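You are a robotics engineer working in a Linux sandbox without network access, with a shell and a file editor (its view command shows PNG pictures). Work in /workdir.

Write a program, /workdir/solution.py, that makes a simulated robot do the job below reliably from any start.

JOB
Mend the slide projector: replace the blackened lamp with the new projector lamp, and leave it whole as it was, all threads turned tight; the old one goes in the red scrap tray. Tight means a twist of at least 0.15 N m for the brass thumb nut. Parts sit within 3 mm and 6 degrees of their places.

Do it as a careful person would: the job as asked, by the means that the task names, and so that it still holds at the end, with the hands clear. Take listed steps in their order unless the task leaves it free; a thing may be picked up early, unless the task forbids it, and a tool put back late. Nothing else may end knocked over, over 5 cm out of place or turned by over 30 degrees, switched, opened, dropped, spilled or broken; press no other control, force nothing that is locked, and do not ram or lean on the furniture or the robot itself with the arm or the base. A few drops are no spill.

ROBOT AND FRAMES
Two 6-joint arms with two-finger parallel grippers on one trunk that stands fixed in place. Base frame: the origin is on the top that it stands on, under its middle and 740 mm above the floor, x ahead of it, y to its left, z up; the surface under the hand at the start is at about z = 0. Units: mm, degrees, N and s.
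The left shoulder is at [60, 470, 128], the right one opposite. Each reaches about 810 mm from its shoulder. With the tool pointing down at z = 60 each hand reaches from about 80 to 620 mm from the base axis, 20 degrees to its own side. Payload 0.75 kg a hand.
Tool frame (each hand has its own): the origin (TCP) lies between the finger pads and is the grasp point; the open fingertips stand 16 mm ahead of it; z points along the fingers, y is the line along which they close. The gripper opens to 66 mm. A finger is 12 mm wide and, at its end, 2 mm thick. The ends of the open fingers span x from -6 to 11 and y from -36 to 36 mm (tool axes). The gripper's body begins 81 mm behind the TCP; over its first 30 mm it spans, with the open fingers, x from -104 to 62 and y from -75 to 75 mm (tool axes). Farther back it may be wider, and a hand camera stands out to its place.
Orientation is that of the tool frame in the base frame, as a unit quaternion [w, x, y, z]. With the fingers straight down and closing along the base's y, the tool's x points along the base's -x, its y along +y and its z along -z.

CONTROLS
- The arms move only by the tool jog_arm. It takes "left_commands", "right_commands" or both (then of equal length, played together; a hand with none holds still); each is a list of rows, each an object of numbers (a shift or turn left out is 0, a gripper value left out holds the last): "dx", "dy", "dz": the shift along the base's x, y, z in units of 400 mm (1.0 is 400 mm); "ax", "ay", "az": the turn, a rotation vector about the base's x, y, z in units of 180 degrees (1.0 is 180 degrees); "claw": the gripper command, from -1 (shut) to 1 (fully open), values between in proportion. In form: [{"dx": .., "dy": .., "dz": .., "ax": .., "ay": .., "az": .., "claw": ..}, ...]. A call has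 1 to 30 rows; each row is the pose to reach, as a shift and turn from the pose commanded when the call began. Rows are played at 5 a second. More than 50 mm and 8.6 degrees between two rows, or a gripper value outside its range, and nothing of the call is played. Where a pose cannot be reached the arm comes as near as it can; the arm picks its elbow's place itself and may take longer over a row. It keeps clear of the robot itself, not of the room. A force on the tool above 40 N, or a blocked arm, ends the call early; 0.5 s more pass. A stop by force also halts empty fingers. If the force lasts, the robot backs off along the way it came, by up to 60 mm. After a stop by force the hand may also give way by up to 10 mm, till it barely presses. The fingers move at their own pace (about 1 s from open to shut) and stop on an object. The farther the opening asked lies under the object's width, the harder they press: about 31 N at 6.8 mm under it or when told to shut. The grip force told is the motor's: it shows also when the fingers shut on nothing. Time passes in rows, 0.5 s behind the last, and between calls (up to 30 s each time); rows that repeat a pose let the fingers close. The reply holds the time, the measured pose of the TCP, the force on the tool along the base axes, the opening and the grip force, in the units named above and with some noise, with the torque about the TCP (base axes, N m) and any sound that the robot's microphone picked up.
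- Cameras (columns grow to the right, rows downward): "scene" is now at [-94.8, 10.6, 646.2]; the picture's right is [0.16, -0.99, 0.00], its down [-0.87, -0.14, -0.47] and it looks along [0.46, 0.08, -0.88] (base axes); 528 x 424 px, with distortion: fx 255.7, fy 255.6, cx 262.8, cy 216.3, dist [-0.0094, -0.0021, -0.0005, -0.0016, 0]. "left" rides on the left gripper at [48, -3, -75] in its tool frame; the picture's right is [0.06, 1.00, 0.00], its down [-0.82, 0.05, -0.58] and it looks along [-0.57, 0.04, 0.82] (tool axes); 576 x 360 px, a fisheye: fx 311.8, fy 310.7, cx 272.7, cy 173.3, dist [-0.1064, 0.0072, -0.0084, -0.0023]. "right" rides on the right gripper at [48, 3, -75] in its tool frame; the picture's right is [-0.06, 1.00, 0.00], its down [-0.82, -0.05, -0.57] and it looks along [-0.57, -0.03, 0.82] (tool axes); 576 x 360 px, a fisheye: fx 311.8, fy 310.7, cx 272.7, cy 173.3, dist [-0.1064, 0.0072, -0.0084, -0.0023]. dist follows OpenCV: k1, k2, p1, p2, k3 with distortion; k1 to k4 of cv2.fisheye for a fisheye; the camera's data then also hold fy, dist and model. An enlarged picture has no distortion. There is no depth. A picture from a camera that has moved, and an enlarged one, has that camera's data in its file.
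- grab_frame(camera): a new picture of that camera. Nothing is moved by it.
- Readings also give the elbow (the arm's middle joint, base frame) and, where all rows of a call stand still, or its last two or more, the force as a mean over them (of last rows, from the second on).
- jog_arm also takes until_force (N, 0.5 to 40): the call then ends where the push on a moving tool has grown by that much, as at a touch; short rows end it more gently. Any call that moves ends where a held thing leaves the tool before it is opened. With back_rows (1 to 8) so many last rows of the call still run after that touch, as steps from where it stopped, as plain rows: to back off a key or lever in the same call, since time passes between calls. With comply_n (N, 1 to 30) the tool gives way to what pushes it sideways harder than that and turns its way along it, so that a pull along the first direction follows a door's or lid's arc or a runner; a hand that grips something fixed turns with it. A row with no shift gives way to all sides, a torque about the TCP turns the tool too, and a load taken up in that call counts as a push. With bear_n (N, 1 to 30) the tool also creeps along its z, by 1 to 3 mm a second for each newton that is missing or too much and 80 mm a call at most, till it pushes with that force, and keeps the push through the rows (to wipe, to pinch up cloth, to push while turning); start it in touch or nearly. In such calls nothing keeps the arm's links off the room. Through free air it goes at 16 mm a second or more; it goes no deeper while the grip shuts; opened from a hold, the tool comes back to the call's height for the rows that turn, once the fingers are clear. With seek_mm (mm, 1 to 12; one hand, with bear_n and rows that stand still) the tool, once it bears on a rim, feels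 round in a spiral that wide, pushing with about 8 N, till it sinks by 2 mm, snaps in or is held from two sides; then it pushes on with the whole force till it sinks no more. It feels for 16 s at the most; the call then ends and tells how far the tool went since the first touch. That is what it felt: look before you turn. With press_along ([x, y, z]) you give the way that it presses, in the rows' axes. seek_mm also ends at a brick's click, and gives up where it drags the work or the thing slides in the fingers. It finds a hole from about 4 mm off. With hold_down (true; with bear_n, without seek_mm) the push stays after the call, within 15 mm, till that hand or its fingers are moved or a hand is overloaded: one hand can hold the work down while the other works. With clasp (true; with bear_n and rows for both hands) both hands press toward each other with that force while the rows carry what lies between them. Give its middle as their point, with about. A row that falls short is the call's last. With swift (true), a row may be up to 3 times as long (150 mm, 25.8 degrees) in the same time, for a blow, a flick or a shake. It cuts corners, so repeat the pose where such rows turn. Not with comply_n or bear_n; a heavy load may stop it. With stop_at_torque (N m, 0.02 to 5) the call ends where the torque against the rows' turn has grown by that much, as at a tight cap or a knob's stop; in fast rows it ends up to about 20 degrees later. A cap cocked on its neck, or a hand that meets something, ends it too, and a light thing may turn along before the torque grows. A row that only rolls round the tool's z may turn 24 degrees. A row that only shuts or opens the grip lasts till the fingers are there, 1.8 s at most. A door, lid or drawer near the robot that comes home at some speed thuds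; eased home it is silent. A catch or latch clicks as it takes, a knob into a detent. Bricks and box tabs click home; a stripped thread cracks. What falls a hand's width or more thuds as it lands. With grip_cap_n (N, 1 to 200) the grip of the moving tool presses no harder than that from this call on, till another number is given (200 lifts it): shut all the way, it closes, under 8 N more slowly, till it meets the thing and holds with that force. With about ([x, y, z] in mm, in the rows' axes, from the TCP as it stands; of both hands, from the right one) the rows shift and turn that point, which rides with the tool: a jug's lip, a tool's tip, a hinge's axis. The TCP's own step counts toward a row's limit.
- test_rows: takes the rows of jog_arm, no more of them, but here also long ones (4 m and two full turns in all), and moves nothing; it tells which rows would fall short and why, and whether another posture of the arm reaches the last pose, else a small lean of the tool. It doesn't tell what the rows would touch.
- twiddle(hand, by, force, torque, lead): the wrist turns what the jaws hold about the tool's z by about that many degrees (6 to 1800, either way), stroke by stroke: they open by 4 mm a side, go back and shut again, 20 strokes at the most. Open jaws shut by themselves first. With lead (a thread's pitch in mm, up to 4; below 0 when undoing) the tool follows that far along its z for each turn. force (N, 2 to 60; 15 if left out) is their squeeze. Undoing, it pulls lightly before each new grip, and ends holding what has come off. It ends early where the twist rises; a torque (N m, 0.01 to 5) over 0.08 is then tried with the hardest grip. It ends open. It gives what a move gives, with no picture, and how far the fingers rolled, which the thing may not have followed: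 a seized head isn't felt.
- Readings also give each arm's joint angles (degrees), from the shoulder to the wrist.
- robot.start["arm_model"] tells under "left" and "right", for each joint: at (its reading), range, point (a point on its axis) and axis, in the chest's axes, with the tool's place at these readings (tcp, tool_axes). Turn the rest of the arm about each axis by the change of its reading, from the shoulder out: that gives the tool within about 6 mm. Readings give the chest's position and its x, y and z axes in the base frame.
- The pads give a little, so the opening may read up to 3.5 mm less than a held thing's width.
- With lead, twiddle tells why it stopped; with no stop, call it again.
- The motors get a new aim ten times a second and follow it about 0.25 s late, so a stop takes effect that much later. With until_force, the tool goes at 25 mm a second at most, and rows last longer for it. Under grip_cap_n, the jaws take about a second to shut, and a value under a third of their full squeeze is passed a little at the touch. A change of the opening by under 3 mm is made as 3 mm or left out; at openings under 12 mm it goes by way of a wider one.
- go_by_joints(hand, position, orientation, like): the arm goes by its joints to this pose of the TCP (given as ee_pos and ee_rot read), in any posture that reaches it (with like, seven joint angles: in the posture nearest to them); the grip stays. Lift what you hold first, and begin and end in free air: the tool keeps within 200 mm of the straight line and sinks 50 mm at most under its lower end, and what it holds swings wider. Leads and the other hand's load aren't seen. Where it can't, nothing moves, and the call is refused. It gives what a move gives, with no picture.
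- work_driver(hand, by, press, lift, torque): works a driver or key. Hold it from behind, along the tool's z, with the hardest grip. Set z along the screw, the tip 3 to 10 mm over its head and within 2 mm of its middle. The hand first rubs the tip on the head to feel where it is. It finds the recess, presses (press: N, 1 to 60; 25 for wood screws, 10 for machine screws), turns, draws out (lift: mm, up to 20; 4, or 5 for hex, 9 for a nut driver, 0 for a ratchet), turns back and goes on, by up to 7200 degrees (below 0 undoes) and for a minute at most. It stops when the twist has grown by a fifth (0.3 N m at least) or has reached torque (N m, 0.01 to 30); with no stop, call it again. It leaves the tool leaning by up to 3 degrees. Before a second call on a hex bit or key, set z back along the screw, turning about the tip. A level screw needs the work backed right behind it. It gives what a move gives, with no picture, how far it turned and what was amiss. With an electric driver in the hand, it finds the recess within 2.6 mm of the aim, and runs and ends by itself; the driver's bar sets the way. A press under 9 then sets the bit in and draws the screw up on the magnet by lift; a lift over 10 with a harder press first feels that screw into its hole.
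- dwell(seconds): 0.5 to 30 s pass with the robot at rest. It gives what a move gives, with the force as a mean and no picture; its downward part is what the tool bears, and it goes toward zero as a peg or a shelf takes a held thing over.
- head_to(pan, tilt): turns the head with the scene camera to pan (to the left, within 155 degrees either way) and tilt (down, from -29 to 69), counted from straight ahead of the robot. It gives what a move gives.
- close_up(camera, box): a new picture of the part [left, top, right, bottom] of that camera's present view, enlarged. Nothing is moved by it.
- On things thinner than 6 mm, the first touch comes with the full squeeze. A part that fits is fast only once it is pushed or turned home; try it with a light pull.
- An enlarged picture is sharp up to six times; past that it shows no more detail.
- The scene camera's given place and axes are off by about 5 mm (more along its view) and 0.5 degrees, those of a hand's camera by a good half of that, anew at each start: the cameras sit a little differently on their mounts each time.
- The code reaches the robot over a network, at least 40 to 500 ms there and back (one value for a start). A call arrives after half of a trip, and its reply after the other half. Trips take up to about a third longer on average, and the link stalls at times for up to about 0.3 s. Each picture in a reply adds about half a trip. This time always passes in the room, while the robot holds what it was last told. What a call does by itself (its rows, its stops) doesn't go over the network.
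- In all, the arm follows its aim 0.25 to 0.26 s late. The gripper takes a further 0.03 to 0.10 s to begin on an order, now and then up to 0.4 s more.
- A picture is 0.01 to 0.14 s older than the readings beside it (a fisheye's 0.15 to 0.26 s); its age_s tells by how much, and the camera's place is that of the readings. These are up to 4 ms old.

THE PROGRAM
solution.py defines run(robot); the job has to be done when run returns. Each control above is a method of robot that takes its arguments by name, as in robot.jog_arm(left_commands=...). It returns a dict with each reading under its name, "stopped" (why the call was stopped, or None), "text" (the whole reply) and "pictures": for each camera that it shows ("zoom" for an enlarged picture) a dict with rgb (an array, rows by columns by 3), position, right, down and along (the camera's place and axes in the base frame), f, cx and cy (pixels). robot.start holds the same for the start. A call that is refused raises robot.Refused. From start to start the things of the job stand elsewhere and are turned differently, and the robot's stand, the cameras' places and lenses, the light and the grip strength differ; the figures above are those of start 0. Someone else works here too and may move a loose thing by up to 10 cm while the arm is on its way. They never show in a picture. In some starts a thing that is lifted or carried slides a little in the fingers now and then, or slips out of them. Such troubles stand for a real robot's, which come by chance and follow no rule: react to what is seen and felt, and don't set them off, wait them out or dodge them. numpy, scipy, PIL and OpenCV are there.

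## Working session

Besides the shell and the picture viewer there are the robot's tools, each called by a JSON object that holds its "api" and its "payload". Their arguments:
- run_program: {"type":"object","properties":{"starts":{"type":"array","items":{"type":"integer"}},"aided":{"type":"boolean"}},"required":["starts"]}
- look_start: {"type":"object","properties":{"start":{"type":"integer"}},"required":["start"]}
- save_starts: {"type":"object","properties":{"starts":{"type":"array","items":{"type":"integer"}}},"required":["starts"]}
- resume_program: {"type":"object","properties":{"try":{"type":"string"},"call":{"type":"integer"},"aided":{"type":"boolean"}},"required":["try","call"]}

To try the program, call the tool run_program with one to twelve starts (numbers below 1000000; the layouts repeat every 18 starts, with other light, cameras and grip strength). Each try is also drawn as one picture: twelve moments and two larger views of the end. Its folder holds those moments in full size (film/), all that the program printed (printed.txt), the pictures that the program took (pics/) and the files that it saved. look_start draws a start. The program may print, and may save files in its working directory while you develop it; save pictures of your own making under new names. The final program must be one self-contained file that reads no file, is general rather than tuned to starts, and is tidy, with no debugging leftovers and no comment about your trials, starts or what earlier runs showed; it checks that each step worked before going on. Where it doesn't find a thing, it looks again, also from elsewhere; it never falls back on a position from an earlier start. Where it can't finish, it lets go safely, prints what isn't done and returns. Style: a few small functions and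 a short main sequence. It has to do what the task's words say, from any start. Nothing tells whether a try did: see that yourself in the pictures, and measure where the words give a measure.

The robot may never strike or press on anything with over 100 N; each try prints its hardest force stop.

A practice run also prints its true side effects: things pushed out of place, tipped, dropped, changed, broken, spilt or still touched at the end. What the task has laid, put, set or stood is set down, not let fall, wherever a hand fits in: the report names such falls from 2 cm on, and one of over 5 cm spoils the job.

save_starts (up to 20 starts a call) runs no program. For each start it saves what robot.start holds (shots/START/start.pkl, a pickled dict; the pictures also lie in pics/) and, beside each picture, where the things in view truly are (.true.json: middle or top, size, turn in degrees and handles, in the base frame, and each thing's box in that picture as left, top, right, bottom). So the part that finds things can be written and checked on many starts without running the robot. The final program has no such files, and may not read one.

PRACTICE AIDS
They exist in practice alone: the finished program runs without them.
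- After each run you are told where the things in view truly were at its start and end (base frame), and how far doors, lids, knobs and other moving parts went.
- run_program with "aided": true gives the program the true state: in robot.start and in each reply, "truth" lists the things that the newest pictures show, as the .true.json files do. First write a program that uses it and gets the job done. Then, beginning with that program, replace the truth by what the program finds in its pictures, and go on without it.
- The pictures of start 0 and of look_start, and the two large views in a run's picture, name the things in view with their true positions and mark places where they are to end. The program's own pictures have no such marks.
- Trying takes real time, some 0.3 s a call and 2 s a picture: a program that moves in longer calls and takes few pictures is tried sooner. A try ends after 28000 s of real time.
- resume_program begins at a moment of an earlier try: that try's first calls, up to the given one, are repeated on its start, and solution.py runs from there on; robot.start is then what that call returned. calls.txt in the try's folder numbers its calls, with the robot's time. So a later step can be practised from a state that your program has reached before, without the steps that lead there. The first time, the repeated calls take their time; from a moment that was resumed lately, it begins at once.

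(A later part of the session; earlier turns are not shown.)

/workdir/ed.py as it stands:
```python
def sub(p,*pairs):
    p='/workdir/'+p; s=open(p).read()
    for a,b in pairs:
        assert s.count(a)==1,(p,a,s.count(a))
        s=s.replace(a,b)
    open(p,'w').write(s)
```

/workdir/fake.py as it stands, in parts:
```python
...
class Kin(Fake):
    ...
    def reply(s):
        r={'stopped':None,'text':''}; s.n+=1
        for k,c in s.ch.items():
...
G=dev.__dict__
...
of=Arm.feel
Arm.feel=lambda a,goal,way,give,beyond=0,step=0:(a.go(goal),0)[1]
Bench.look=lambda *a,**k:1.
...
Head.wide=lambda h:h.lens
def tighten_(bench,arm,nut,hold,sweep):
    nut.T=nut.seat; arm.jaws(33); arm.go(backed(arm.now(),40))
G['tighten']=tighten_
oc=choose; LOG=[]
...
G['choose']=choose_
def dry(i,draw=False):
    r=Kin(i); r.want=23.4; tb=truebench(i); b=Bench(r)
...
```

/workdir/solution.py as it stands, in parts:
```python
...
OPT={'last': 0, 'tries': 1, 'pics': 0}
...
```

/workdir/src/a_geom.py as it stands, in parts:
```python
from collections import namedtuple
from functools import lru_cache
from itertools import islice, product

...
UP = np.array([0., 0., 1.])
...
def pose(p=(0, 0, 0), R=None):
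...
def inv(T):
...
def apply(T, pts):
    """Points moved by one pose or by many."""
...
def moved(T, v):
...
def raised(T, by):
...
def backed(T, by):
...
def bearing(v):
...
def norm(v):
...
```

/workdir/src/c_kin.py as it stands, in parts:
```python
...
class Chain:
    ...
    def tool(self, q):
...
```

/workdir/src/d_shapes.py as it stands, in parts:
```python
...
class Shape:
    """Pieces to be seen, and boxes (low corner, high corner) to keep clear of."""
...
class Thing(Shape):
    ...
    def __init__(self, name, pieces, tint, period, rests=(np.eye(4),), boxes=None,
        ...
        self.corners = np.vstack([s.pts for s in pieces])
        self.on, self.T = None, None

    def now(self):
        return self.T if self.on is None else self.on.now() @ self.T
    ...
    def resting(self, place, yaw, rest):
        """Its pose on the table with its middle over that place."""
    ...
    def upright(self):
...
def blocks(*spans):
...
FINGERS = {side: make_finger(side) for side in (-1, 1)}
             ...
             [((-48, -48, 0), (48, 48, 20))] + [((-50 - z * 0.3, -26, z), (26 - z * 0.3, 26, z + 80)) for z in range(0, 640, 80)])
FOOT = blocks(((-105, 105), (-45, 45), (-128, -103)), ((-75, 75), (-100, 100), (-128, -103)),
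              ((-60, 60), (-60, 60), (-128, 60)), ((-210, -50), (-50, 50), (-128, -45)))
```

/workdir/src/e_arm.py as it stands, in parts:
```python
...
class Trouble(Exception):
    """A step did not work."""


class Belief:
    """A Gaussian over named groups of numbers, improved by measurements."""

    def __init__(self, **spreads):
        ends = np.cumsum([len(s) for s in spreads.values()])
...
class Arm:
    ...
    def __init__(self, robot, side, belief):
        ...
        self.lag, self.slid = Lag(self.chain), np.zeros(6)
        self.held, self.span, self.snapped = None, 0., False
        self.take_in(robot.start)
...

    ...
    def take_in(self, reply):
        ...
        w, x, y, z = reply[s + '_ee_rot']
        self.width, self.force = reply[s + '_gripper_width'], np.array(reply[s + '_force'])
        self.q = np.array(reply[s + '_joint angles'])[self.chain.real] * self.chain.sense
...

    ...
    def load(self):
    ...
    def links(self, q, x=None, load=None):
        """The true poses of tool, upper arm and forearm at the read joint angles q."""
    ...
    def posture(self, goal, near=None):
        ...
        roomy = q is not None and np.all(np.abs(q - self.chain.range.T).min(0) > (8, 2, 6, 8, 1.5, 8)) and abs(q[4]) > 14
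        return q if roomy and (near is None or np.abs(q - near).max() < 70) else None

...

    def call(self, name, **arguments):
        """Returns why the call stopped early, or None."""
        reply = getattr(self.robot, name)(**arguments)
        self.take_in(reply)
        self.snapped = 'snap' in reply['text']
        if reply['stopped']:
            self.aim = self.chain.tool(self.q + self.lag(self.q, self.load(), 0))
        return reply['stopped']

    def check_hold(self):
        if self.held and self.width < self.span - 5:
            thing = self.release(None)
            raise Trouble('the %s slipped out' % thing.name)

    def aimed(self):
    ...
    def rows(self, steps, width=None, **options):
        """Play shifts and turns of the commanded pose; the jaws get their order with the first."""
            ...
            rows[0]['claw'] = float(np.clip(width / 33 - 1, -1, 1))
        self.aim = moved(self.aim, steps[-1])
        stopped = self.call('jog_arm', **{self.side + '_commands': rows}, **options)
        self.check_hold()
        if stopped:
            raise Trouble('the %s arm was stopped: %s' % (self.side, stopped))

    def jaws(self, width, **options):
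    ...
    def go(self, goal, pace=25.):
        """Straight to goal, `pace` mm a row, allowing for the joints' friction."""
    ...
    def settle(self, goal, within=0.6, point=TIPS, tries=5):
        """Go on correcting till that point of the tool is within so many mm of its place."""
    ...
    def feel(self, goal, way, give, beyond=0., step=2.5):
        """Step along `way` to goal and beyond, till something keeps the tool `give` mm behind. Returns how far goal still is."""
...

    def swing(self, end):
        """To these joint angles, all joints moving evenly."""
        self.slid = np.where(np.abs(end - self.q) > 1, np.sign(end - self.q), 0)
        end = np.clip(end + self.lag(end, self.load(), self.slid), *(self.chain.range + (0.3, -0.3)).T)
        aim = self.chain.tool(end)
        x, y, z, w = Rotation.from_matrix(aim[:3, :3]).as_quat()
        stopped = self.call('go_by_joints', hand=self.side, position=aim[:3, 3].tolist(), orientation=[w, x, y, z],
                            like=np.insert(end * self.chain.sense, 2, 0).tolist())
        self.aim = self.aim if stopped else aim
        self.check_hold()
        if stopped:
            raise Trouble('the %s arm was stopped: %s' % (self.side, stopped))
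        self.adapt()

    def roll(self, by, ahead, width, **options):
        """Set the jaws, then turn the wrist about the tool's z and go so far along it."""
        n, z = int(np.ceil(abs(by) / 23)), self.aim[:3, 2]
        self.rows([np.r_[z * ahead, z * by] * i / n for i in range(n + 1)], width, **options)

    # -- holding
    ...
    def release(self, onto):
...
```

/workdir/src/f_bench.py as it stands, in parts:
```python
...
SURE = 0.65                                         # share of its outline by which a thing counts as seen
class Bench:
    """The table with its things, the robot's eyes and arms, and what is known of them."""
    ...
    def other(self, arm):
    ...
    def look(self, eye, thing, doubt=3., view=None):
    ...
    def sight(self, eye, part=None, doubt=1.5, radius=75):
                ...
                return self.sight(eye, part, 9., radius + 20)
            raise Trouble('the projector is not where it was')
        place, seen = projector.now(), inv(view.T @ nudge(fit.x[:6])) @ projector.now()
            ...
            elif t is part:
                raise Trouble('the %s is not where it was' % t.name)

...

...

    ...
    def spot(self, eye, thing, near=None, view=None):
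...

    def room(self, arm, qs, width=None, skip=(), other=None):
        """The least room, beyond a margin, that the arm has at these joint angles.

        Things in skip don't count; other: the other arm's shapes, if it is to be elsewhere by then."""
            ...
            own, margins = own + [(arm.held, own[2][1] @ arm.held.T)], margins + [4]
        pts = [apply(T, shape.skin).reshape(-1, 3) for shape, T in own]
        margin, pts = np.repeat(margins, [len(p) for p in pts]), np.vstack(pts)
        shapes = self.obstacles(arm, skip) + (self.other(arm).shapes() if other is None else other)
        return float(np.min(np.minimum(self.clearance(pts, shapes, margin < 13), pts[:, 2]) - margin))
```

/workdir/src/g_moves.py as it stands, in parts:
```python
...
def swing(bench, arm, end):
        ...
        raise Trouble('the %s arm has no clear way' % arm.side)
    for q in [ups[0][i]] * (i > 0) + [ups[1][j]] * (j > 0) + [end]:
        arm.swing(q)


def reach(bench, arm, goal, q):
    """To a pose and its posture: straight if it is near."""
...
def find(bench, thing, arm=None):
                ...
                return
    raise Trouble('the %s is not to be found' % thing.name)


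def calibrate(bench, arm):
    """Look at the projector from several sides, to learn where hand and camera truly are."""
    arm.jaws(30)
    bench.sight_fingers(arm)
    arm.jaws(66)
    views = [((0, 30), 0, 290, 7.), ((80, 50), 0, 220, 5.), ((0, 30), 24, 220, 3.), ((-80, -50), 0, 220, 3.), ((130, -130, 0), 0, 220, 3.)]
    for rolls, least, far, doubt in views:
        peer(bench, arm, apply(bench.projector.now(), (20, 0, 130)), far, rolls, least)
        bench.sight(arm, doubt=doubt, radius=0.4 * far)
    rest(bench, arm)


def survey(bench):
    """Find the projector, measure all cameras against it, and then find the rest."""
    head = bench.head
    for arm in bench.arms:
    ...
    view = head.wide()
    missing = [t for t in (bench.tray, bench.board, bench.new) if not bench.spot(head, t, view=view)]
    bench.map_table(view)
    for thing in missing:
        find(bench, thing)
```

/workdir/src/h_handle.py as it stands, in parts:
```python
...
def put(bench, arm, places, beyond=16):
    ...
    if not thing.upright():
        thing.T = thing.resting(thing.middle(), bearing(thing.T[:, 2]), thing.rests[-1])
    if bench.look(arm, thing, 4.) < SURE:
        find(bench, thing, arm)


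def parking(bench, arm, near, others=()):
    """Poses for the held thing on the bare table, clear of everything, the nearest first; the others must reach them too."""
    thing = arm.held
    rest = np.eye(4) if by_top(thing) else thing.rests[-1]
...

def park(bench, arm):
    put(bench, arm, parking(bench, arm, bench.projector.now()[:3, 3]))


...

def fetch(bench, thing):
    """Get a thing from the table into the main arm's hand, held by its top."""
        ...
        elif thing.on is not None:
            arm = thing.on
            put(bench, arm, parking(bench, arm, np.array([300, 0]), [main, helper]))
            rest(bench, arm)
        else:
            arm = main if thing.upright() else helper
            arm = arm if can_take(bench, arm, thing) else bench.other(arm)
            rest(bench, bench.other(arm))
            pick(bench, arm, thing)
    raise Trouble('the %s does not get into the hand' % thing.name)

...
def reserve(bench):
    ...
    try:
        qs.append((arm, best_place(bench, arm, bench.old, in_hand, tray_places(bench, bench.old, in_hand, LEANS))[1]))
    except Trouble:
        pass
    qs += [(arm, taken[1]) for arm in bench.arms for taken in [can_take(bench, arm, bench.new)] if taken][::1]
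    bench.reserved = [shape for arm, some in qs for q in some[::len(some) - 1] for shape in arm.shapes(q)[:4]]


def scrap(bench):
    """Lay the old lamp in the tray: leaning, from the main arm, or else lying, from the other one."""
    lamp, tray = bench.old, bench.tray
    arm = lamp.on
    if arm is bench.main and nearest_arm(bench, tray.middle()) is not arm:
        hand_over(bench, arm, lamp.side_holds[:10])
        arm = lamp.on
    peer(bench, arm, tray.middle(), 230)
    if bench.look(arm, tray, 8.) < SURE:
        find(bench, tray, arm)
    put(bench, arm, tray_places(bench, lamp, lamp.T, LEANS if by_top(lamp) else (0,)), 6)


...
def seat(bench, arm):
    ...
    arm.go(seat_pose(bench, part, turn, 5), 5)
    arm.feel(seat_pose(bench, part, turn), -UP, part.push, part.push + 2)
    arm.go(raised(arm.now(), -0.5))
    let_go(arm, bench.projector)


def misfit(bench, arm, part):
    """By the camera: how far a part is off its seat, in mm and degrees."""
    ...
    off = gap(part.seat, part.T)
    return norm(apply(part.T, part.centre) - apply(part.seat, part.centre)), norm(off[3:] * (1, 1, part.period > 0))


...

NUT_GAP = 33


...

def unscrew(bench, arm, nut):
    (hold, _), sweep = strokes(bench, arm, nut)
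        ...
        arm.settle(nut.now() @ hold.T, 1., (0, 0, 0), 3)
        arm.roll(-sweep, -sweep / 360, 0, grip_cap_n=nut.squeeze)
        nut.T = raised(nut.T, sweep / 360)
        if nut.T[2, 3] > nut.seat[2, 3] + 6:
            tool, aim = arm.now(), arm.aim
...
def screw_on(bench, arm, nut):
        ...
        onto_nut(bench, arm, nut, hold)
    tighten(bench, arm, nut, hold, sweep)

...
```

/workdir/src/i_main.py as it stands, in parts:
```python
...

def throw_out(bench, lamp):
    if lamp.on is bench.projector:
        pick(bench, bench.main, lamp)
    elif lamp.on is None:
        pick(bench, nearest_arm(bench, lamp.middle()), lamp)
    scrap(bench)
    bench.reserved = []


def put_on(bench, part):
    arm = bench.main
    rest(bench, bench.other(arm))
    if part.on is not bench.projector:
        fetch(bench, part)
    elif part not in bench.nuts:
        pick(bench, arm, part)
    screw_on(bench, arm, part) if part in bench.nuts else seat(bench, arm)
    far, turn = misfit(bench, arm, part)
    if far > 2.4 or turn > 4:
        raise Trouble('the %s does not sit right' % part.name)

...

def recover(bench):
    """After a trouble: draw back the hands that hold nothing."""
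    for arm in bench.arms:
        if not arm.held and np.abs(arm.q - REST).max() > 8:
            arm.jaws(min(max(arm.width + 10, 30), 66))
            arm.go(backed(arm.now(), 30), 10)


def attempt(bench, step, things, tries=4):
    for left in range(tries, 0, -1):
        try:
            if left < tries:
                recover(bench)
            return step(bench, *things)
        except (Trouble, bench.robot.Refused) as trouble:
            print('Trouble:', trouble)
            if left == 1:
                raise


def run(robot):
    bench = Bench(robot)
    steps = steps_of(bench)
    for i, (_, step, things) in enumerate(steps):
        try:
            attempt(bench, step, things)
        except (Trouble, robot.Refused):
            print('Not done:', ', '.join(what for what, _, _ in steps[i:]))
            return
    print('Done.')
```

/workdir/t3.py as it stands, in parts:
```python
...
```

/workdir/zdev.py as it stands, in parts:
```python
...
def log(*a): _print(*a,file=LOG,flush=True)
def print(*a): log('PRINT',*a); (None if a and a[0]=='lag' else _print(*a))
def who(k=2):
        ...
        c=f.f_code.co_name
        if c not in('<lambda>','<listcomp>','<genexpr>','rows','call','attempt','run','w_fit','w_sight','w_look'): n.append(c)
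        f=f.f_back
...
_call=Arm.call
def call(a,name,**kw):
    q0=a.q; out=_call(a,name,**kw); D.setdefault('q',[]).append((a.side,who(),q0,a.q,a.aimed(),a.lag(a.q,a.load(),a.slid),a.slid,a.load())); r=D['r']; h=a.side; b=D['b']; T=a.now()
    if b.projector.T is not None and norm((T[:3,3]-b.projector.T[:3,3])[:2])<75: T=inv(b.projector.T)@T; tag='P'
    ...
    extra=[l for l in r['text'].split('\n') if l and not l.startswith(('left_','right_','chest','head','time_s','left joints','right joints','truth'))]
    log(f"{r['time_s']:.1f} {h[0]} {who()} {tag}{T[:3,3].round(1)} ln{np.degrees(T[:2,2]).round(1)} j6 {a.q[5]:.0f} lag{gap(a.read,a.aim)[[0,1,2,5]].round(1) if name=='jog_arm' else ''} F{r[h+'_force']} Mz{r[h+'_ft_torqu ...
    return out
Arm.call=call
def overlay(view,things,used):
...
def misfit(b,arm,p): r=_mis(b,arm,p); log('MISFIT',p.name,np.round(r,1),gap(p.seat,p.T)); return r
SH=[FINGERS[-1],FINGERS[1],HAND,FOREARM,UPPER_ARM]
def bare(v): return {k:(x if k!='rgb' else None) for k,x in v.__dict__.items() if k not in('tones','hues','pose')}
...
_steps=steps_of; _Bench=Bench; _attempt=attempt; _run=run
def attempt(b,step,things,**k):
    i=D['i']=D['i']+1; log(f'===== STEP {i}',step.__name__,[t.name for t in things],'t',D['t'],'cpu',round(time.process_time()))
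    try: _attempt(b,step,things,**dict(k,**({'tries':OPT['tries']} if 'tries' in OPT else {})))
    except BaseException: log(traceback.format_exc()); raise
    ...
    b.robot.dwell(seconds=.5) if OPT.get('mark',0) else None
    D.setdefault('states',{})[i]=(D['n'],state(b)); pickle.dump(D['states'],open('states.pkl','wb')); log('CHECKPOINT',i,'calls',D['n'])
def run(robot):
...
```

View /workdir/pics/a.png

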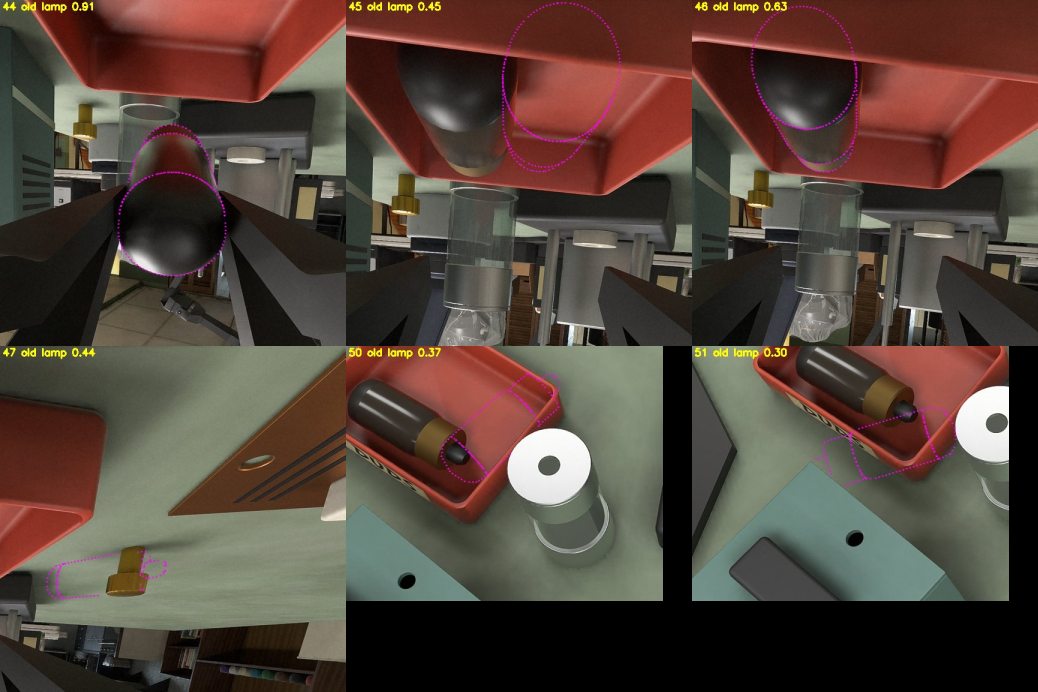

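```bash
cd /workdir && cp -r src src_024 && cat > e1.py <<'E'
from ed import sub
sub('src/a_geom.py',("from itertools import islice, product","from itertools import product"))
sub('src/d_shapes.py',
("""        self.on, self.T = None, None

    def now""","""        self.on, self.T, self.lost = None, None, False

    def now"""),
("""FOOT = blocks(((-105, 105), (-45, 45), (-128, -103)), ((-75, 75), (-100, 100), (-128, -103)),
              ((-60, 60), (-60, 60), (-128, 60)), ((-210, -50), (-50, 50), (-128, -45)))""",
"""FOOT = blocks(((-105, 105), (-45, 45), (-128, -103)), ((-75, 75), (-100, 100), (-128, -103)),
              ((-60, 60), (-60, 60), (-128, 60)), ((-210, -50), (-50, 50), (-128, -45)))
FOOT = Shape(FOOT.pieces, [*FOOT.boxes, ((-76, -76, -128), (76, 76, 62)), ((-100, -100, -128), (100, 100, -30))])    # the arms keep off"""))
sub('src/e_arm.py',
('''    """A step did not work."""
''','''    """A step did not work."""


def lose(thing):
    thing.lost = True
    raise Trouble('the %s is not where it should be' % thing.name)
'''),
("self.held, self.span, self.snapped = None, 0., False","self.held, self.span, self.snapped, self.barred = None, 0., False, []"),
("self.width, self.force = reply[s + '_gripper_width'], np.array(reply[s + '_force'])","self.width, self.torque = reply[s + '_gripper_width'], np.array(reply[s + '_ft_torque'])"),
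("""        return q if roomy and (near is None""","""        roomy = roomy and all(np.abs(q - bad).max() > 12 for bad in self.barred)
        return q if roomy and (near is None"""),
('''        """Returns why the call stopped early, or None."""
        reply = getattr(self.robot, name)(**arguments)
        self.take_in(reply)
        self.snapped = 'snap' in reply['text']
        if reply['stopped']:
            self.aim = self.chain.tool(self.q + self.lag(self.q, self.load(), 0))
        return reply['stopped']

    def check_hold(self):
        if self.held and self.width < self.span - 5:
            thing = self.release(None)
            raise Trouble('the %s slipped out' % thing.name)
''','''        """A move to a new commanded pose. Tells whether a twist that was asked for has ended it."""
        reply = getattr(self.robot, name)(**arguments)
        self.take_in(reply)
        self.snapped, stopped = 'snap' in reply['text'], reply['stopped']
        self.aim = self.chain.tool(self.q + self.lag(self.q, self.load(), 0)) if stopped else aim
        if self.held and self.width < self.span - 5:
            lose(self.release(None))
        if stopped and 'stop_at_torque' not in arguments:
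            raise Trouble('the %s arm was stopped: %s' % (self.side, stopped))
        return bool(stopped)
'''),
("def call(self, name, **arguments):","def call(self, name, aim, **arguments):"),
('''        self.aim = moved(self.aim, steps[-1])
        stopped = self.call('jog_arm', **{self.side + '_commands': rows}, **options)
        self.check_hold()
        if stopped:
            raise Trouble('the %s arm was stopped: %s' % (self.side, stopped))
''','''        return self.call('jog_arm', moved(self.aim, steps[-1]), **{self.side + '_commands': rows}, **options)
'''),
('''    def swing(self, end):
        """To these joint angles, all joints moving evenly."""
        self.slid''','''    def swing(self, end):
        """To these joint angles, all joints moving evenly; piece by piece where the robot refuses the whole way."""
        first, middle, last = self.chain.tool(np.linspace(self.q, end, 3))[:, :3, 3]
        try:
            if norm(middle - (first + last) / 2) < 150:
                return self.by_joints(end)
        except self.robot.Refused:
            if np.abs(end - self.q).max() < 25:
                self.go(self.links(end)[0], 15)
                if np.abs(end - self.q).max() > 4:
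                    raise Trouble('the %s arm is in its own way' % self.side)
                return
        self.swing((self.q + end) / 2)
        self.swing(end)

    def by_joints(self, end):
        self.slid'''),
('''        stopped = self.call('go_by_joints', hand=self.side, position=aim[:3, 3].tolist(), orientation=[w, x, y, z],
                            like=np.insert(end * self.chain.sense, 2, 0).tolist())
        self.aim = self.aim if stopped else aim
        self.check_hold()
        if stopped:
            raise Trouble('the %s arm was stopped: %s' % (self.side, stopped))
''','''        self.call('go_by_joints', aim, hand=self.side, position=aim[:3, 3].tolist(), orientation=[w, x, y, z],
                  like=np.insert(end * self.chain.sense, 2, 0).tolist())
'''),
('''        n, z = int(np.ceil(abs(by) / 23)), self.aim[:3, 2]
        self.rows([np.r_[z * ahead, z * by] * i / n for i in range(n + 1)], width, **options)
''','''        n, z = int(abs(by) / 23) + 1, self.aim[:3, 2]
        return self.rows([np.r_[z * ahead, z * by] * i / n for i in range(n + 1)], width, **options)

    def twist(self, by):
        """Turn the wrist on a little and rest. Returns the torque against the turn."""
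        z = self.aim[:3, 2]
        self.rows([np.r_[0, 0, 0, z * by]] * 4)
        return -self.torque @ z
'''))
sub('src/f_bench.py',
("            raise Trouble('the projector is not where it was')","            lose(projector)"),
("                raise Trouble('the %s is not where it was' % t.name)","                lose(t)"))
sub('src/g_moves.py',
("""    for q in [ups[0][i]] * (i > 0) + [ups[1][j]] * (j > 0) + [end]:
        arm.swing(q)
""","""    arm.barred.append(end)      # stays barred unless the arm gets there
    for q in [ups[0][i]] * (i > 0) + [ups[1][j]] * (j > 0) + [end]:
        arm.swing(q)
    arm.barred.pop()
"""),
("""    raise Trouble('the %s is not to be found' % thing.name)
""",'''    raise Trouble('the %s is not to be found' % thing.name)


def find_again(bench, thing):
    """Find a thing that fell or was moved: back on its seat, caught above it, or on the table."""
    projector, last = bench.projector, thing.now()
    over_seat = thing.seat is not None and norm((thing.middle() - apply(projector.now() @ thing.seat, thing.centre))[:2]) < 60
    on_table = None, thing.resting(thing.middle(), bearing(last[:, 0]), thing.rests[0])
    thing.on, thing.T = (projector, thing.seat) if over_seat else on_table
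    for arm in bench.arms:
        rest(bench, arm)
    for height in (0, *thing.mouths) * over_seat:
        thing.T = raised(thing.seat, height)
        with suppress(Trouble):
            return bench.sight(bench.head, thing)
    thing.on, thing.T = on_table
    find(bench, thing)
'''),
("""    missing = [t for t in (bench.tray, bench.board, bench.new) if not bench.spot(head, t, view=view)]
    bench.map_table(view)
    for thing in missing:
        find(bench, thing)
""","""    missing = [t for t in (bench.tray, bench.board, bench.new) if not bench.spot(head, t, view=view)]
    bench.map_table(view)
    for thing in missing:
        with suppress(*[Trouble] * (thing is bench.board)):
            find(bench, thing)
"""))
sub('src/a_geom.py',("from functools import","from contextlib import suppress\nfrom functools import"))
sub('src/h_handle.py',
("""        thing.T = thing.resting(thing.middle(), bearing(thing.T[:, 2]), thing.rests[-1])
    if bench.look(arm, thing, 4.) < SURE:
        find(bench, thing, arm)
""","""        thing.T = thing.resting(thing.middle(), bearing(thing.T[:, 2]), thing.rests[-1])


def check(bench, arm, thing, doubt):
    \"\"\"Measure a thing on the table; search for it if it is not about where it should be.\"\"\"
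    if bench.look(arm, thing, doubt) < SURE:
        find(bench, thing, arm)
"""),
("""def park(bench, arm):
    put(bench, arm, parking(bench, arm, bench.projector.now()[:3, 3]))
""","""def park(bench, arm, shared=False):
    \"\"\"Set the held thing down near the projector or, if shared, where both arms reach it.\"\"\"
    thing = arm.held
    put(bench, arm, parking(bench, arm, np.array([300, 0]), bench.arms) if shared else parking(bench, arm, bench.projector.now()[:3, 3]))
    check(bench, arm, thing, 4.)
"""),
("""            arm = thing.on
            put(bench, arm, parking(bench, arm, np.array([300, 0]), [main, helper]))
            rest(bench, arm)
""","""            park(bench, thing.on, shared=True)
"""),
("if taken][::1]","if taken]"),
("""    try:
        qs.append((arm, best_place(bench, arm, bench.old, in_hand, tray_places(bench, bench.old, in_hand, LEANS))[1]))
    except Trouble:
        pass
""","""    with suppress(Trouble):
        qs.append((arm, best_place(bench, arm, bench.old, in_hand, tray_places(bench, bench.old, in_hand, LEANS))[1]))
"""),
('''def scrap(bench):
    """Lay the old lamp in the tray: leaning, from the main arm, or else lying, from the other one."""
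    lamp, tray = bench.old, bench.tray
    arm = lamp.on
    if arm is bench.main and nearest_arm(bench, tray.middle()) is not arm:
        hand_over(bench, arm, lamp.side_holds[:10])
        arm = lamp.on
    peer(bench, arm, tray.middle(), 230)
    if bench.look(arm, tray, 8.) < SURE:
        find(bench, tray, arm)
    put(bench, arm, tray_places(bench, lamp, lamp.T, LEANS if by_top(lamp) else (0,)), 6)
''','''def scrap(bench, arm):
    """Lay the held lamp in the tray, leaning if it is held by its top, and look where it comes to rest."""
    lamp, tray = arm.held, bench.tray
    rest(bench, bench.other(arm))
    peer(bench, arm, tray.middle(), 230)
    check(bench, arm, tray, 8.)
    put(bench, arm, tray_places(bench, lamp, lamp.T, LEANS if by_top(lamp) else (0,)), 6)
    peer(bench, arm, tray.middle(), 230)
    check(bench, arm, tray, 8.)
    check(bench, arm, lamp, 14.)


def in_tray(bench, thing):
    return thing.on is None and np.all(np.abs(apply(inv(bench.tray.now()), thing.middle())) < (55, 40, 40))
'''),
("""    arm.feel(seat_pose(bench, part, turn), -UP, part.push, part.push + 2)
    arm.go(raised(arm.now(), -0.5))
    let_go(arm, bench.projector)
""","""    arm.feel(seat_pose(bench, part, turn), -UP, part.push, part.push + 2)
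    if part is bench.new and not arm.snapped:
        raise Trouble('the lamp does not snap in')
    arm.go(raised(arm.now(), -0.5))
    let_go(arm, bench.projector)
"""),
("""    return norm(apply(part.T, part.centre) - apply(part.seat, part.centre)), norm(off[3:] * (1, 1, part.period > 0))
""","""    far = (apply(part.T, part.centre) - apply(part.seat, part.centre)) * (1, 1, 0.3 if part is bench.new else 1)
    return norm(far), norm(off[3:] * (1, 1, part.period > 0))
"""),
("""        arm.roll(-sweep, -sweep / 360, 0, grip_cap_n=nut.squeeze)
        nut.T = raised(nut.T, sweep / 360)
""","""        spin_nut(arm, nut, -sweep, grip_cap_n=nut.squeeze)
"""),
("""def unscrew(bench""",'''def spin_nut(arm, nut, by, **options):
    """Shut the jaws on a nut and turn it, following its thread of 1 mm. Tells whether a twist stopped the turn."""
    start = arm.q[5]
    stopped = arm.roll(by, by / 360, 0, **options)
    if arm.width < 15:
        lose(nut)
    nut.T = raised(nut.seat, max(nut.T[2, 3] - nut.seat[2, 3] + (arm.q[5] - start) / 360, 0))
    return stopped


def unscrew(bench'''))
s=open('src/h_handle.py').read()
s=s[:s.index("    tighten(bench, arm, nut, hold, sweep)")]+'''    start = arm.q[5]
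    for _ in range(int(16 * 360 / sweep)):
        stopped = spin_nut(arm, nut, sweep, grip_cap_n=12, stop_at_torque=0.06)
        arm.roll(arm.q[5] - start, 0, NUT_GAP)
        arm.settle(nut.now() @ hold.T, 1., (0, 0, 0), 3)
        if stopped and tighten(arm, min(sweep, 90)) > TIGHT + 0.03:
            return arm.go(backed(arm.now(), 35), 12)
        if stopped:
            arm.roll(arm.q[5] - start, 0, NUT_GAP)
    raise Trouble('a thumb nut does not get tight')


def tighten(arm, most, step=5):
    """With the hardest grip, turn on till the nut is well tight. Returns its twist, less the wrist's own friction."""
    idle = np.mean([arm.twist(step) for _ in range(3)])
    arm.jaws(0, grip_cap_n=200)
    arm.jaws(0)
    felt = [0, 0]
    for _ in range(int(most / step) - 3):
        felt.append(arm.twist(step) - idle)
        if np.mean(felt[-3:]) > 1.6 * TIGHT:
            break
    arm.jaws(NUT_GAP)
    return np.convolve(felt, np.ones(3) / 3).max()
'''
s=s.replace("NUT_GAP = 33\n","NUT_GAP = 33        # the jaws' opening over a nut; the hood's handle is near\nTIGHT = 0.15        # N m\n")
open('src/h_handle.py','w').write(s)
s=open('src/i_main.py').read()
s=s[:s.index('def throw_out')]+'''def throw_out(bench, lamp):
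    for _ in range(5):
        arm = nearest_arm(bench, bench.tray.middle())
        if in_tray(bench, lamp):
            bench.reserved = []
            return
        if lamp.on is bench.projector:
            pick(bench, bench.main, lamp)
        elif lamp.on is None:
            pick_up(bench, arm, lamp)
        elif lamp.on is arm:
            scrap(bench, arm)
        elif by_top(lamp):
            hand_over(bench, lamp.on, lamp.side_holds[:10])
        else:
            park(bench, lamp.on, shared=True)
    raise Trouble('the old lamp is not in the tray')


'''+s[s.index('def put_on'):s.index('def recover')]+'''def recover(bench):
    """After a trouble: draw the hands back, and find what was lost."""
    for arm in bench.arms:
        if arm.held:
            at_projector = norm((arm.held.middle() - bench.projector.now()[:3, 3])[:2]) < 50
            arm.go(raised(arm.now(), max(CLEAR - arm.held.now()[2, 3], 0) if at_projector else 25), 6)
        elif np.abs(arm.q - REST).max() > 8:
            arm.jaws(np.clip(arm.width + 10, 30, 66))
            arm.go(backed(arm.now(), 35), 10)
    for thing in bench.things:
        if thing.lost:
            find_again(bench, thing)
            thing.lost = False


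def attempt(bench, step, things, tries=5):
    """Tells whether the step got done."""
    for count in range(tries):
        try:
            if count:
                recover(bench)
            step(bench, *things)
            return True
        except (Trouble, bench.robot.Refused) as trouble:
            print('Trouble:', trouble)
    return False


def give_up(bench):
    """Set down what is held, on a free place or else right below the hand, and draw back."""
    for arm in bench.arms:
        if arm.held and not attempt(bench, park, (arm,), 2) and arm.held:
            with suppress(Trouble, bench.robot.Refused):
                arm.feel(raised(arm.now(), -arm.now()[2, 3]), -UP, 3)
                let_go(arm, None)
    attempt(bench, finish, (), 2)


def run(robot):
    bench = Bench(robot)
    steps = steps_of(bench)
    for i, (_, step, things) in enumerate(steps):
        if not attempt(bench, step, things):
            give_up(bench)
            print('Not done:', ', '.join(what for what, _, _ in steps[i:]))
            return
    print('Done.')
'''
open('src/i_main.py','w').write(s)
sub('src/h_handle.py',
("""            arm = main if thing.upright() else helper
            arm = arm if can_take(bench, arm, thing) else bench.other(arm)
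            rest(bench, bench.other(arm))
            pick(bench, arm, thing)
""","""            pick_up(bench, main if thing.upright() else helper, thing)
"""),
("""def fetch(bench, thing):""",'''def pick_up(bench, arm, thing):
    """Take a thing from the table: with this arm if it can, else with the other."""
    arm = arm if can_take(bench, arm, thing) else bench.other(arm)
    rest(bench, bench.other(arm))
    pick(bench, arm, thing)


def fetch(bench, thing):'''))
sub('zdev.py',
("""def call(a,name,**kw):
    q0=a.q; out=_call(a,name,**kw); D""","""def call(a,name,aim,**kw):
    q0=a.q; n=D['n']
    try: return _call(a,name,aim,**kw)
    finally:
        if D['n']>n: note_call(a,name,q0)
        else: log('   from',q0.round(0),'to',np.round(kw.get('like',0)))
def note_call(a,name,q0):
    out=D['r']['stopped']; D"""),
("""out or '',extra or '')
    return out
""","""out or '',extra or '')
"""),
("if c not in('<lambda>',","if c not in('note_call','by_joints','<lambda>',"),
("""    try: _attempt(b,step,things,**dict(k,**({'tries':OPT['tries']} if 'tries' in OPT else {})))""","""    try: ok=_attempt(b,step,things,*a,**({'tries':OPT['tries']} if 'tries' in OPT and not a else {}))"""),
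("def attempt(b,step,things,**k):","def attempt(b,step,things,*a):"),
("[t.name for t in things]","[getattr(t,'name','') for t in things]"),
("log('CHECKPOINT',i,'calls',D['n'])","log('CHECKPOINT',i,'calls',D['n'],ok); return ok"),
("def print(*a): log('PRINT',*a); (None if a and a[0]=='lag' else _print(*a))","def print(*a): log('PRINT',*a,'<'.join(f.name for f in traceback.extract_tb(sys.exc_info()[2])[:0:-1] if f.name not in('call','w_sight','w_look'))); _print(*a)"),
("SH=[FINGERS","_tg=tighten\ndef tighten(*a): r=_tg(*a); log('TIGHTEN',round(r,3)); return r\nSH=[FINGERS"))
sub('fake.py',("""def tighten_(bench,arm,nut,hold,sweep):
    nut.T=nut.seat; arm.jaws(33); arm.go(backed(arm.now(),40))
G['tighten']=tighten_""","""G['tighten']=lambda *a:1
osn=spin_nut
def sn(arm,nut,by,**k): osn(arm,nut,by,**k); return True
G['spin_nut']=sn"""),
("r={'stopped':None,'text':''}","r={'stopped':None,'text':'snap'}"),
("(a.go(goal),0)[1]","(a.go(goal),0)[1]"))
E
python3 e1.py && time python3 fake.py pics/a.png 0 1 2 3 4 5 6 7 8 9 10 11 12 13 14 15 16 17 2>&1 | cut -c1-260
```

```text
0 left ok calls 281 swings 65 t 5 []
  File "/workdir/src/h_handle.py", line 251, in scrap
    put(bench, arm, tray_places(bench, lamp, lamp.T, LEANS if by_top(lamp) else (0,)), 6)
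    ~~~^^^^^^^^^^^^^^^^^^^^^^^^^^^^^^^^^^^^^^^^^^^^^^^^^^^^^^^^^^^^^^^^^^^^^^^^^^^^^^^^^^
  File "/workdir/src/h_handle.py", line 119, in put
    swing(bench, arm, qs[-1])
    ~~~~~^^^^^^^^^^^^^^^^^^^^
  File "/workdir/src/g_moves.py", line 27, in swing
    raise Trouble('the %s arm has no clear way' % arm.side)

1 left FAIL scrap the old lamp: the left arm has no clear way calls 137 swings 34 t 3 []
2 left ok calls 284 swings 68 t 5 []
3 left ok calls 288 swings 72 t 9 []
4 left ok calls 310 swings 73 t 6 ['put the old lamp down:144/-8']
5 left ok calls 283 swings 67 t 5 []
6 left ok calls 286 swings 70 t 5 []
7 left ok calls 284 swings 68 t 6 []
8 right ok calls 281 swings 65 t 7 []
9 left ok calls 311 swings 74 t 9 []
10 right ok calls 281 swings 65 t 4 []
11 left ok calls 313 swings 76 t 5 []
12 right ok calls 278 swings 62 t 5 []
13 left ok calls 311 swings 74 t 7 ['put the old lamp down:144/-6']
14 left ok calls 308 swings 71 t 6 []
  File "/workdir/src/h_handle.py", line 252, in scrap
    peer(bench, arm, tray.middle(), 230)
    ~~~~^^^^^^^^^^^^^^^^^^^^^^^^^^^^^^^^
  File "/workdir/src/g_moves.py", line 83, in peer
    swing(bench, arm, choose(views, rate, 'look')[1])
    ~~~~~^^^^^^^^^^^^^^^^^^^^^^^^^^^^^^^^^^^^^^^^^^^^
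  File "/workdir/src/g_moves.py", line 27, in swing
    raise Trouble('the %s arm has no clear way' % arm.side)

15 left FAIL scrap the old lamp: the left arm has no clear way calls 147 swings 39 t 4 []
  File "/workdir/src/h_handle.py", line 60, in grip
    reach(bench, arm, backed(before @ hold.T, (0, 26, 60)[far]), qs[far])
    ~~~~~^^^^^^^^^^^^^^^^^^^^^^^^^^^^^^^^^^^^^^^^^^^^^^^^^^^^^^^^^^^^^^^^
  File "/workdir/src/g_moves.py", line 40, in reach
    swing(bench, arm, q)
    ~~~~~^^^^^^^^^^^^^^^
  File "/workdir/src/g_moves.py", line 27, in swing
    raise Trouble('the %s arm has no clear way' % arm.side)

16 right FAIL fit the new lamp: the left arm has no clear way calls 180 swings 50 t 6 ['put the old lamp down:144/-1']
17 left ok calls 280 swings 64 t 4 []
real	1m42.120s
user	1m44.531s
sys	0m0.108s
```

```bash
cd /workdir && cat > e2.py <<'E'
from ed import sub
s=open('src/g_moves.py').read()
a,b=s.index('LIFTS = '),s.index('def reach(')
s=s[:a]+'''LIFTS = [np.array([0, -back, fold, 0, back - fold, 0]) for back, fold in ((10, -4), (20, -8), (32, -8), (40, 15), (55, 25))]


def way(bench, arm, end, want, trials):
    """Postures that lead to `end` with the wanted room, or None. Ways grow from both ends: by lifts, then by trial."""
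    ends, dice = np.array([arm.q, end]), np.random.default_rng(trials)
    tight = bench.rooms(arm, ends) - 1.5

    def clear(a, b):
        qs = np.linspace(a, b, int(np.abs((b - a) * (1, 1, 1, 0.6, 0.6, 0.3)).max() / 3) + 2)
        need = np.where(np.abs(qs[:, None] - ends).max(2) < 15, tight, want).min(1)
        return np.all(bench.rooms(arm, qs) >= np.minimum(need, want))

    if clear(*ends):
        return [end]
    grown = [[arm.q]], [[end]]
    for i in range(2 * len(LIFTS) + trials):
        mine, theirs = grown[i % 2], grown[1 - i % 2]
        if i < 2 * len(LIFTS):
            path, step = mine[0], LIFTS[i // 2]
        else:
            path, step = mine[dice.integers(len(mine))], dice.uniform() * dice.normal(LIFTS[1], (30, 15, 20, 30, 30, 80))
        q = np.clip(path[-1] + step, *(arm.chain.range + (3, -3)).T)
        if clear(path[-1], q):
            mine.append(path + [q])
            for other in theirs[:6] if i < 2 * len(LIFTS) else sorted(theirs, key=lambda p: norm(p[-1] - q))[:2]:
                if clear(q, other[-1]):
                    whole = mine[-1] + other[::-1]
                    return (whole[::-1] if i % 2 else whole)[1:]
    return None


def swing(bench, arm, end):
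    """To these joint angles by a clear way. They stay barred to the arm if it does not get there."""
    arm.barred.append(end)
    for want, trials in ((7, 0), (2, 0), (5, 150), (-2, 400)):
        postures = way(bench, arm, end, want, trials)
        if postures:
            for q in postures:
                arm.swing(q)
            arm.barred.pop()
            return
    raise Trouble('the %s arm has no clear way' % arm.side)


'''+s[b:]
open('src/g_moves.py','w').write(s)
sub('src/f_bench.py',
('''    def room(self, arm, qs, width=None, skip=(), other=None):
        """The least room, beyond a margin, that the arm has at these joint angles.
''','''    def room(self, *what):
        return float(self.rooms(*what).min())

    def rooms(self, arm, qs, width=None, skip=(), other=None):
        """The room, beyond a margin, that the arm has at each of these sets of joint angles.
'''),
("""        pts = [apply(T, shape.skin).reshape(-1, 3) for shape, T in own]
        margin, pts = np.repeat(margins, [len(p) for p in pts]), np.vstack(pts)
""","""        pts = np.hstack([apply(T, shape.skin) for shape, T in own])
        margin = np.broadcast_to(np.repeat(margins, [len(shape.skin) for shape, _ in own]), pts.shape[:2])
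"""),
("""        return float(np.min(np.minimum(self.clearance(pts, shapes, margin < 13), pts[:, 2]) - margin))""",
"""        far = self.clearance(pts.reshape(-1, 3), shapes, margin.ravel() < 13).reshape(margin.shape)
        return (np.minimum(far, pts[..., 2]) - margin).min(1)"""))
sub('fake.py',("def dry(","""ow=way
def way_(b,a,e,want,trials):
    t=time.time(); r=ow(b,a,e,want,trials)
    if r and want<7: LOG.append(f'way{want}/{len(r)}/{time.time()-t:.0f}s')
    return r
G['way']=way_
def dry("""))
E
python3 e2.py && (time python3 fake.py pics/a.png 0 1 2 3 4 5 6 7 8 2>&1 | cut -c1-260) & (cd /workdir; sleep 1; python3 fake.py pics/b.png 9 10 11 12 13 14 15 16 17 2>&1 | cut -c1-260); wait
```

```text
0 left ok calls 286 swings 70 t 4 []
1 left ok calls 286 swings 70 t 6 ['way5/4/1s']
2 left ok calls 287 swings 71 t 4 []
3 left ok calls 294 swings 78 t 8 []
4 left ok calls 316 swings 79 t 6 ['put the old lamp down:144/-8']
5 left ok calls 286 swings 70 t 5 []
6 left ok calls 290 swings 74 t 5 []
7 left ok calls 290 swings 74 t 7 []
8 right ok calls 291 swings 75 t 8 []
9 left ok calls 310 swings 73 t 10 ['way2/2/0s', 'way2/2/0s', 'way5/2/0s', 'way5/2/0s', 'way2/3/0s']
10 right ok calls 289 swings 73 t 4 []
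11 left ok calls 317 swings 80 t 6 ['way2/3/0s']
12 right ok calls 282 swings 66 t 5 []
13 left ok calls 315 swings 78 t 7 ['put the old lamp down:144/-6']
14 left ok calls 315 swings 78 t 7 ['way5/3/0s', 'way5/3/0s']
15 left ok calls 292 swings 76 t 8 ['way2/3/0s', 'way5/3/1s']
16 right ok calls 331 swings 94 t 15 ['put the old lamp down:144/-1', 'way5/7/3s', 'way5/5/2s', 'way5/3/0s', 'way5/5/1s']
17 left ok calls 287 swings 71 t 5 ['way5/3/0s']
real	0m54.429s
user	0m53.577s
sys	0m0.086s
```

```bash
cd /workdir; python3 mk.py raw=1 tries=4
```

```text
(no output)
```

{"api": "run_program", "payload": {"starts": [2,8,9,3], "aided": true}}

```text
start 2: the program ran to its end; ended at 958 s after 596 calls; force stops 0; side effects: none; picture: runs/027_start2/film.png
truly, at the start (base frame, mm): slide projector middle [246.0, 37.0, 87.0], turned -114.0 degrees; lamp hood middle [273.0, 97.0, 107.0], turned -114.0 degrees; new projector lamp middle [270.0, -278.0, 24.0], turned 91.0 degrees; brass thumb nut middle [239.0, 113.0, 178.0], turned -114.0 degrees; brass thumb nut middle [308.0, 81.0, 178.0], turned -114.0 degrees; scrap top [224.0, 345.0, 4.0], turned -68.0 degrees; red scrap tray middle [224.0, 345.0, 15.0], turned -68.0 degrees; spare lamp parts board middle [233.0, -244.0, 11.0], turned -77.0 degrees; projector leaflet middle [543.0, 413.0, 133.0], turned -89.0 degrees
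truly, at the end (base frame, mm): slide projector middle [246.0, 37.0, 87.0], turned -114.0 degrees; lamp hood middle [274.0, 97.0, 106.0], turned -114.0 degrees; new projector lamp middle [273.0, 97.0, 79.0], turned -33.0 degrees; brass thumb nut middle [239.0, 113.0, 178.0], turned -109.0 degrees; brass thumb nut middle [308.0, 81.0, 178.0], turned -114.0 degrees; blackened lamp middle [231.0, 351.0, 20.0], turned -21.0 degrees; scrap top [224.0, 345.0, 4.0], turned -68.0 degrees; red scrap tray middle [224.0, 345.0, 15.0], turned -68.0 degrees; projector leaflet middle [543.0, 413.0, 133.0], turned -89.0 degrees; spare lamp parts board middle [233.0, -244.0, 11.0], turned -77.0 degrees; toaster browning dial middle [80.0, 731.0, 38.0], turned to 100.0 degrees (shut 0.0, open 250.0)
truly, parts that move: toaster browning dial turns from 0 (shut) to 250 (open) degrees: 100 at the start, 100 to 100 on the way, 100 at the end
Done.

start 8: the program ran to its end; ended at 37 s after 37 calls; force stops 0; side effects: none; picture: runs/027_start8/film.png
truly, at the start (base frame, mm): slide projector middle [291.0, 11.0, 87.0], turned 102.0 degrees; lamp hood middle [304.0, -53.0, 107.0], turned 102.0 degrees; new projector lamp middle [316.0, 172.0, 16.0], turned -130.0 degrees; brass thumb nut middle [341.0, -46.0, 178.0], turned 102.0 degrees; brass thumb nut middle [267.0, -61.0, 178.0], turned 102.0 degrees; scrap top [41.0, -166.0, 4.0], turned 72.0 degrees; spare lamp parts board middle [442.0, 297.0, 11.0], turned 18.0 degrees; red scrap tray middle [41.0, -166.0, 15.0], turned 72.0 degrees
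truly, at the end (base frame, mm): slide projector middle [291.0, 11.0, 87.0], turned 102.0 degrees; lamp hood middle [304.0, -53.0, 107.0], turned 102.0 degrees; new projector lamp middle [316.0, 172.0, 16.0], turned -130.0 degrees; brass thumb nut middle [341.0, -46.0, 178.0], turned 102.0 degrees; brass thumb nut middle [267.0, -61.0, 178.0], turned 102.0 degrees; scrap top [41.0, -166.0, 4.0], turned 72.0 degrees; spare lamp parts board middle [442.0, 297.0, 11.0], turned 18.0 degrees
Trouble: there is no room to turn a nut
Trouble: there is no room to turn a nut
Trouble: there is no room to turn a nut
Trouble: there is no room to turn a nut
Not done: take off the thumb nut, take off the thumb nut, take off the hood, take off the heat baffle, take off the chimney, scrap the old lamp, fit the new lamp, fit the chimney, fit the heat baffle, fit the hood, fit the thumb nut, fit the thumb nut, draw back

start 9: the program ran to its end; ended at 974 s after 674 calls; force stops 0; side effects: none; picture: runs/027_start9/film.png
truly, at the start (base frame, mm): slide projector middle [215.0, 179.0, 87.0], turned 9.0 degrees; lamp hood middle [150.0, 168.0, 107.0], turned 9.0 degrees; new projector lamp middle [489.0, 305.0, 24.0], turned -119.0 degrees; brass thumb nut middle [156.0, 130.0, 178.0], turned 9.0 degrees; brass thumb nut middle [144.0, 205.0, 178.0], turned 9.0 degrees; scrap top [25.0, -204.0, 4.0], turned 26.0 degrees; spare lamp parts board middle [483.0, 269.0, 11.0], turned 55.0 degrees
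truly, at the end (base frame, mm): slide projector middle [215.0, 178.0, 87.0], turned 10.0 degrees; lamp hood middle [150.0, 166.0, 106.0], turned 10.0 degrees; new projector lamp middle [150.0, 167.0, 79.0], turned 60.0 degrees; brass thumb nut middle [156.0, 130.0, 178.0], turned 55.0 degrees; brass thumb nut middle [144.0, 205.0, 178.0], turned 51.0 degrees; blackened lamp middle [15.0, -182.0, 20.0], turned 117.0 degrees; scrap top [25.0, -203.0, 4.0], turned 26.0 degrees; spare lamp parts board middle [481.0, 267.0, 11.0], turned 55.0 degrees
truly, parts that move: toaster browning dial turns from 0 (shut) to 250 (open) degrees: 100 at the start, 100 to 100 on the way, 100 at the end; toaster cancel button slides from 0 (shut) to 2 (open) mm: -0 at the start, -0 to -0 on the way, -0 at the end; toaster lever slides from 0 (shut) to 76 (open) mm: -0 at the start, -0 to -0 on the way, -0 at the end
Trouble: the fingers met something at the new lamp
Done.

start 3: the program ran to its end; ended at 1078 s after 611 calls; force stops 0; side effects: none; picture: runs/027_start3/film.png
truly, at the start (base frame, mm): slide projector middle [161.0, 0.0, 87.0], turned -79.0 degrees; lamp hood middle [149.0, 65.0, 107.0], turned -79.0 degrees; new projector lamp middle [92.0, -307.0, 24.0], turned -164.0 degrees; brass thumb nut middle [111.0, 58.0, 178.0], turned -79.0 degrees; brass thumb nut middle [186.0, 72.0, 178.0], turned -79.0 degrees; scrap top [70.0, 252.0, 4.0], turned -116.0 degrees; projector leaflet middle [407.0, 361.0, 133.0], turned -88.0 degrees; red scrap tray middle [70.0, 252.0, 15.0], turned -116.0 degrees; spare lamp parts board middle [117.0, -282.0, 11.0], turned -102.0 degrees
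truly, at the end (base frame, mm): slide projector middle [161.0, 0.0, 87.0], turned -79.0 degrees; lamp hood middle [149.0, 64.0, 106.0], turned -79.0 degrees; brass thumb nut middle [111.0, 58.0, 178.0], turned -39.0 degrees; brass thumb nut middle [186.0, 72.0, 178.0], turned -39.0 degrees; blackened lamp middle [76.0, 249.0, 20.0], turned -56.0 degrees; scrap top [70.0, 252.0, 4.0], turned -116.0 degrees; projector leaflet middle [407.0, 361.0, 133.0], turned -88.0 degrees; spare lamp parts board middle [117.0, -282.0, 11.0], turned -102.0 degrees
Done.
```

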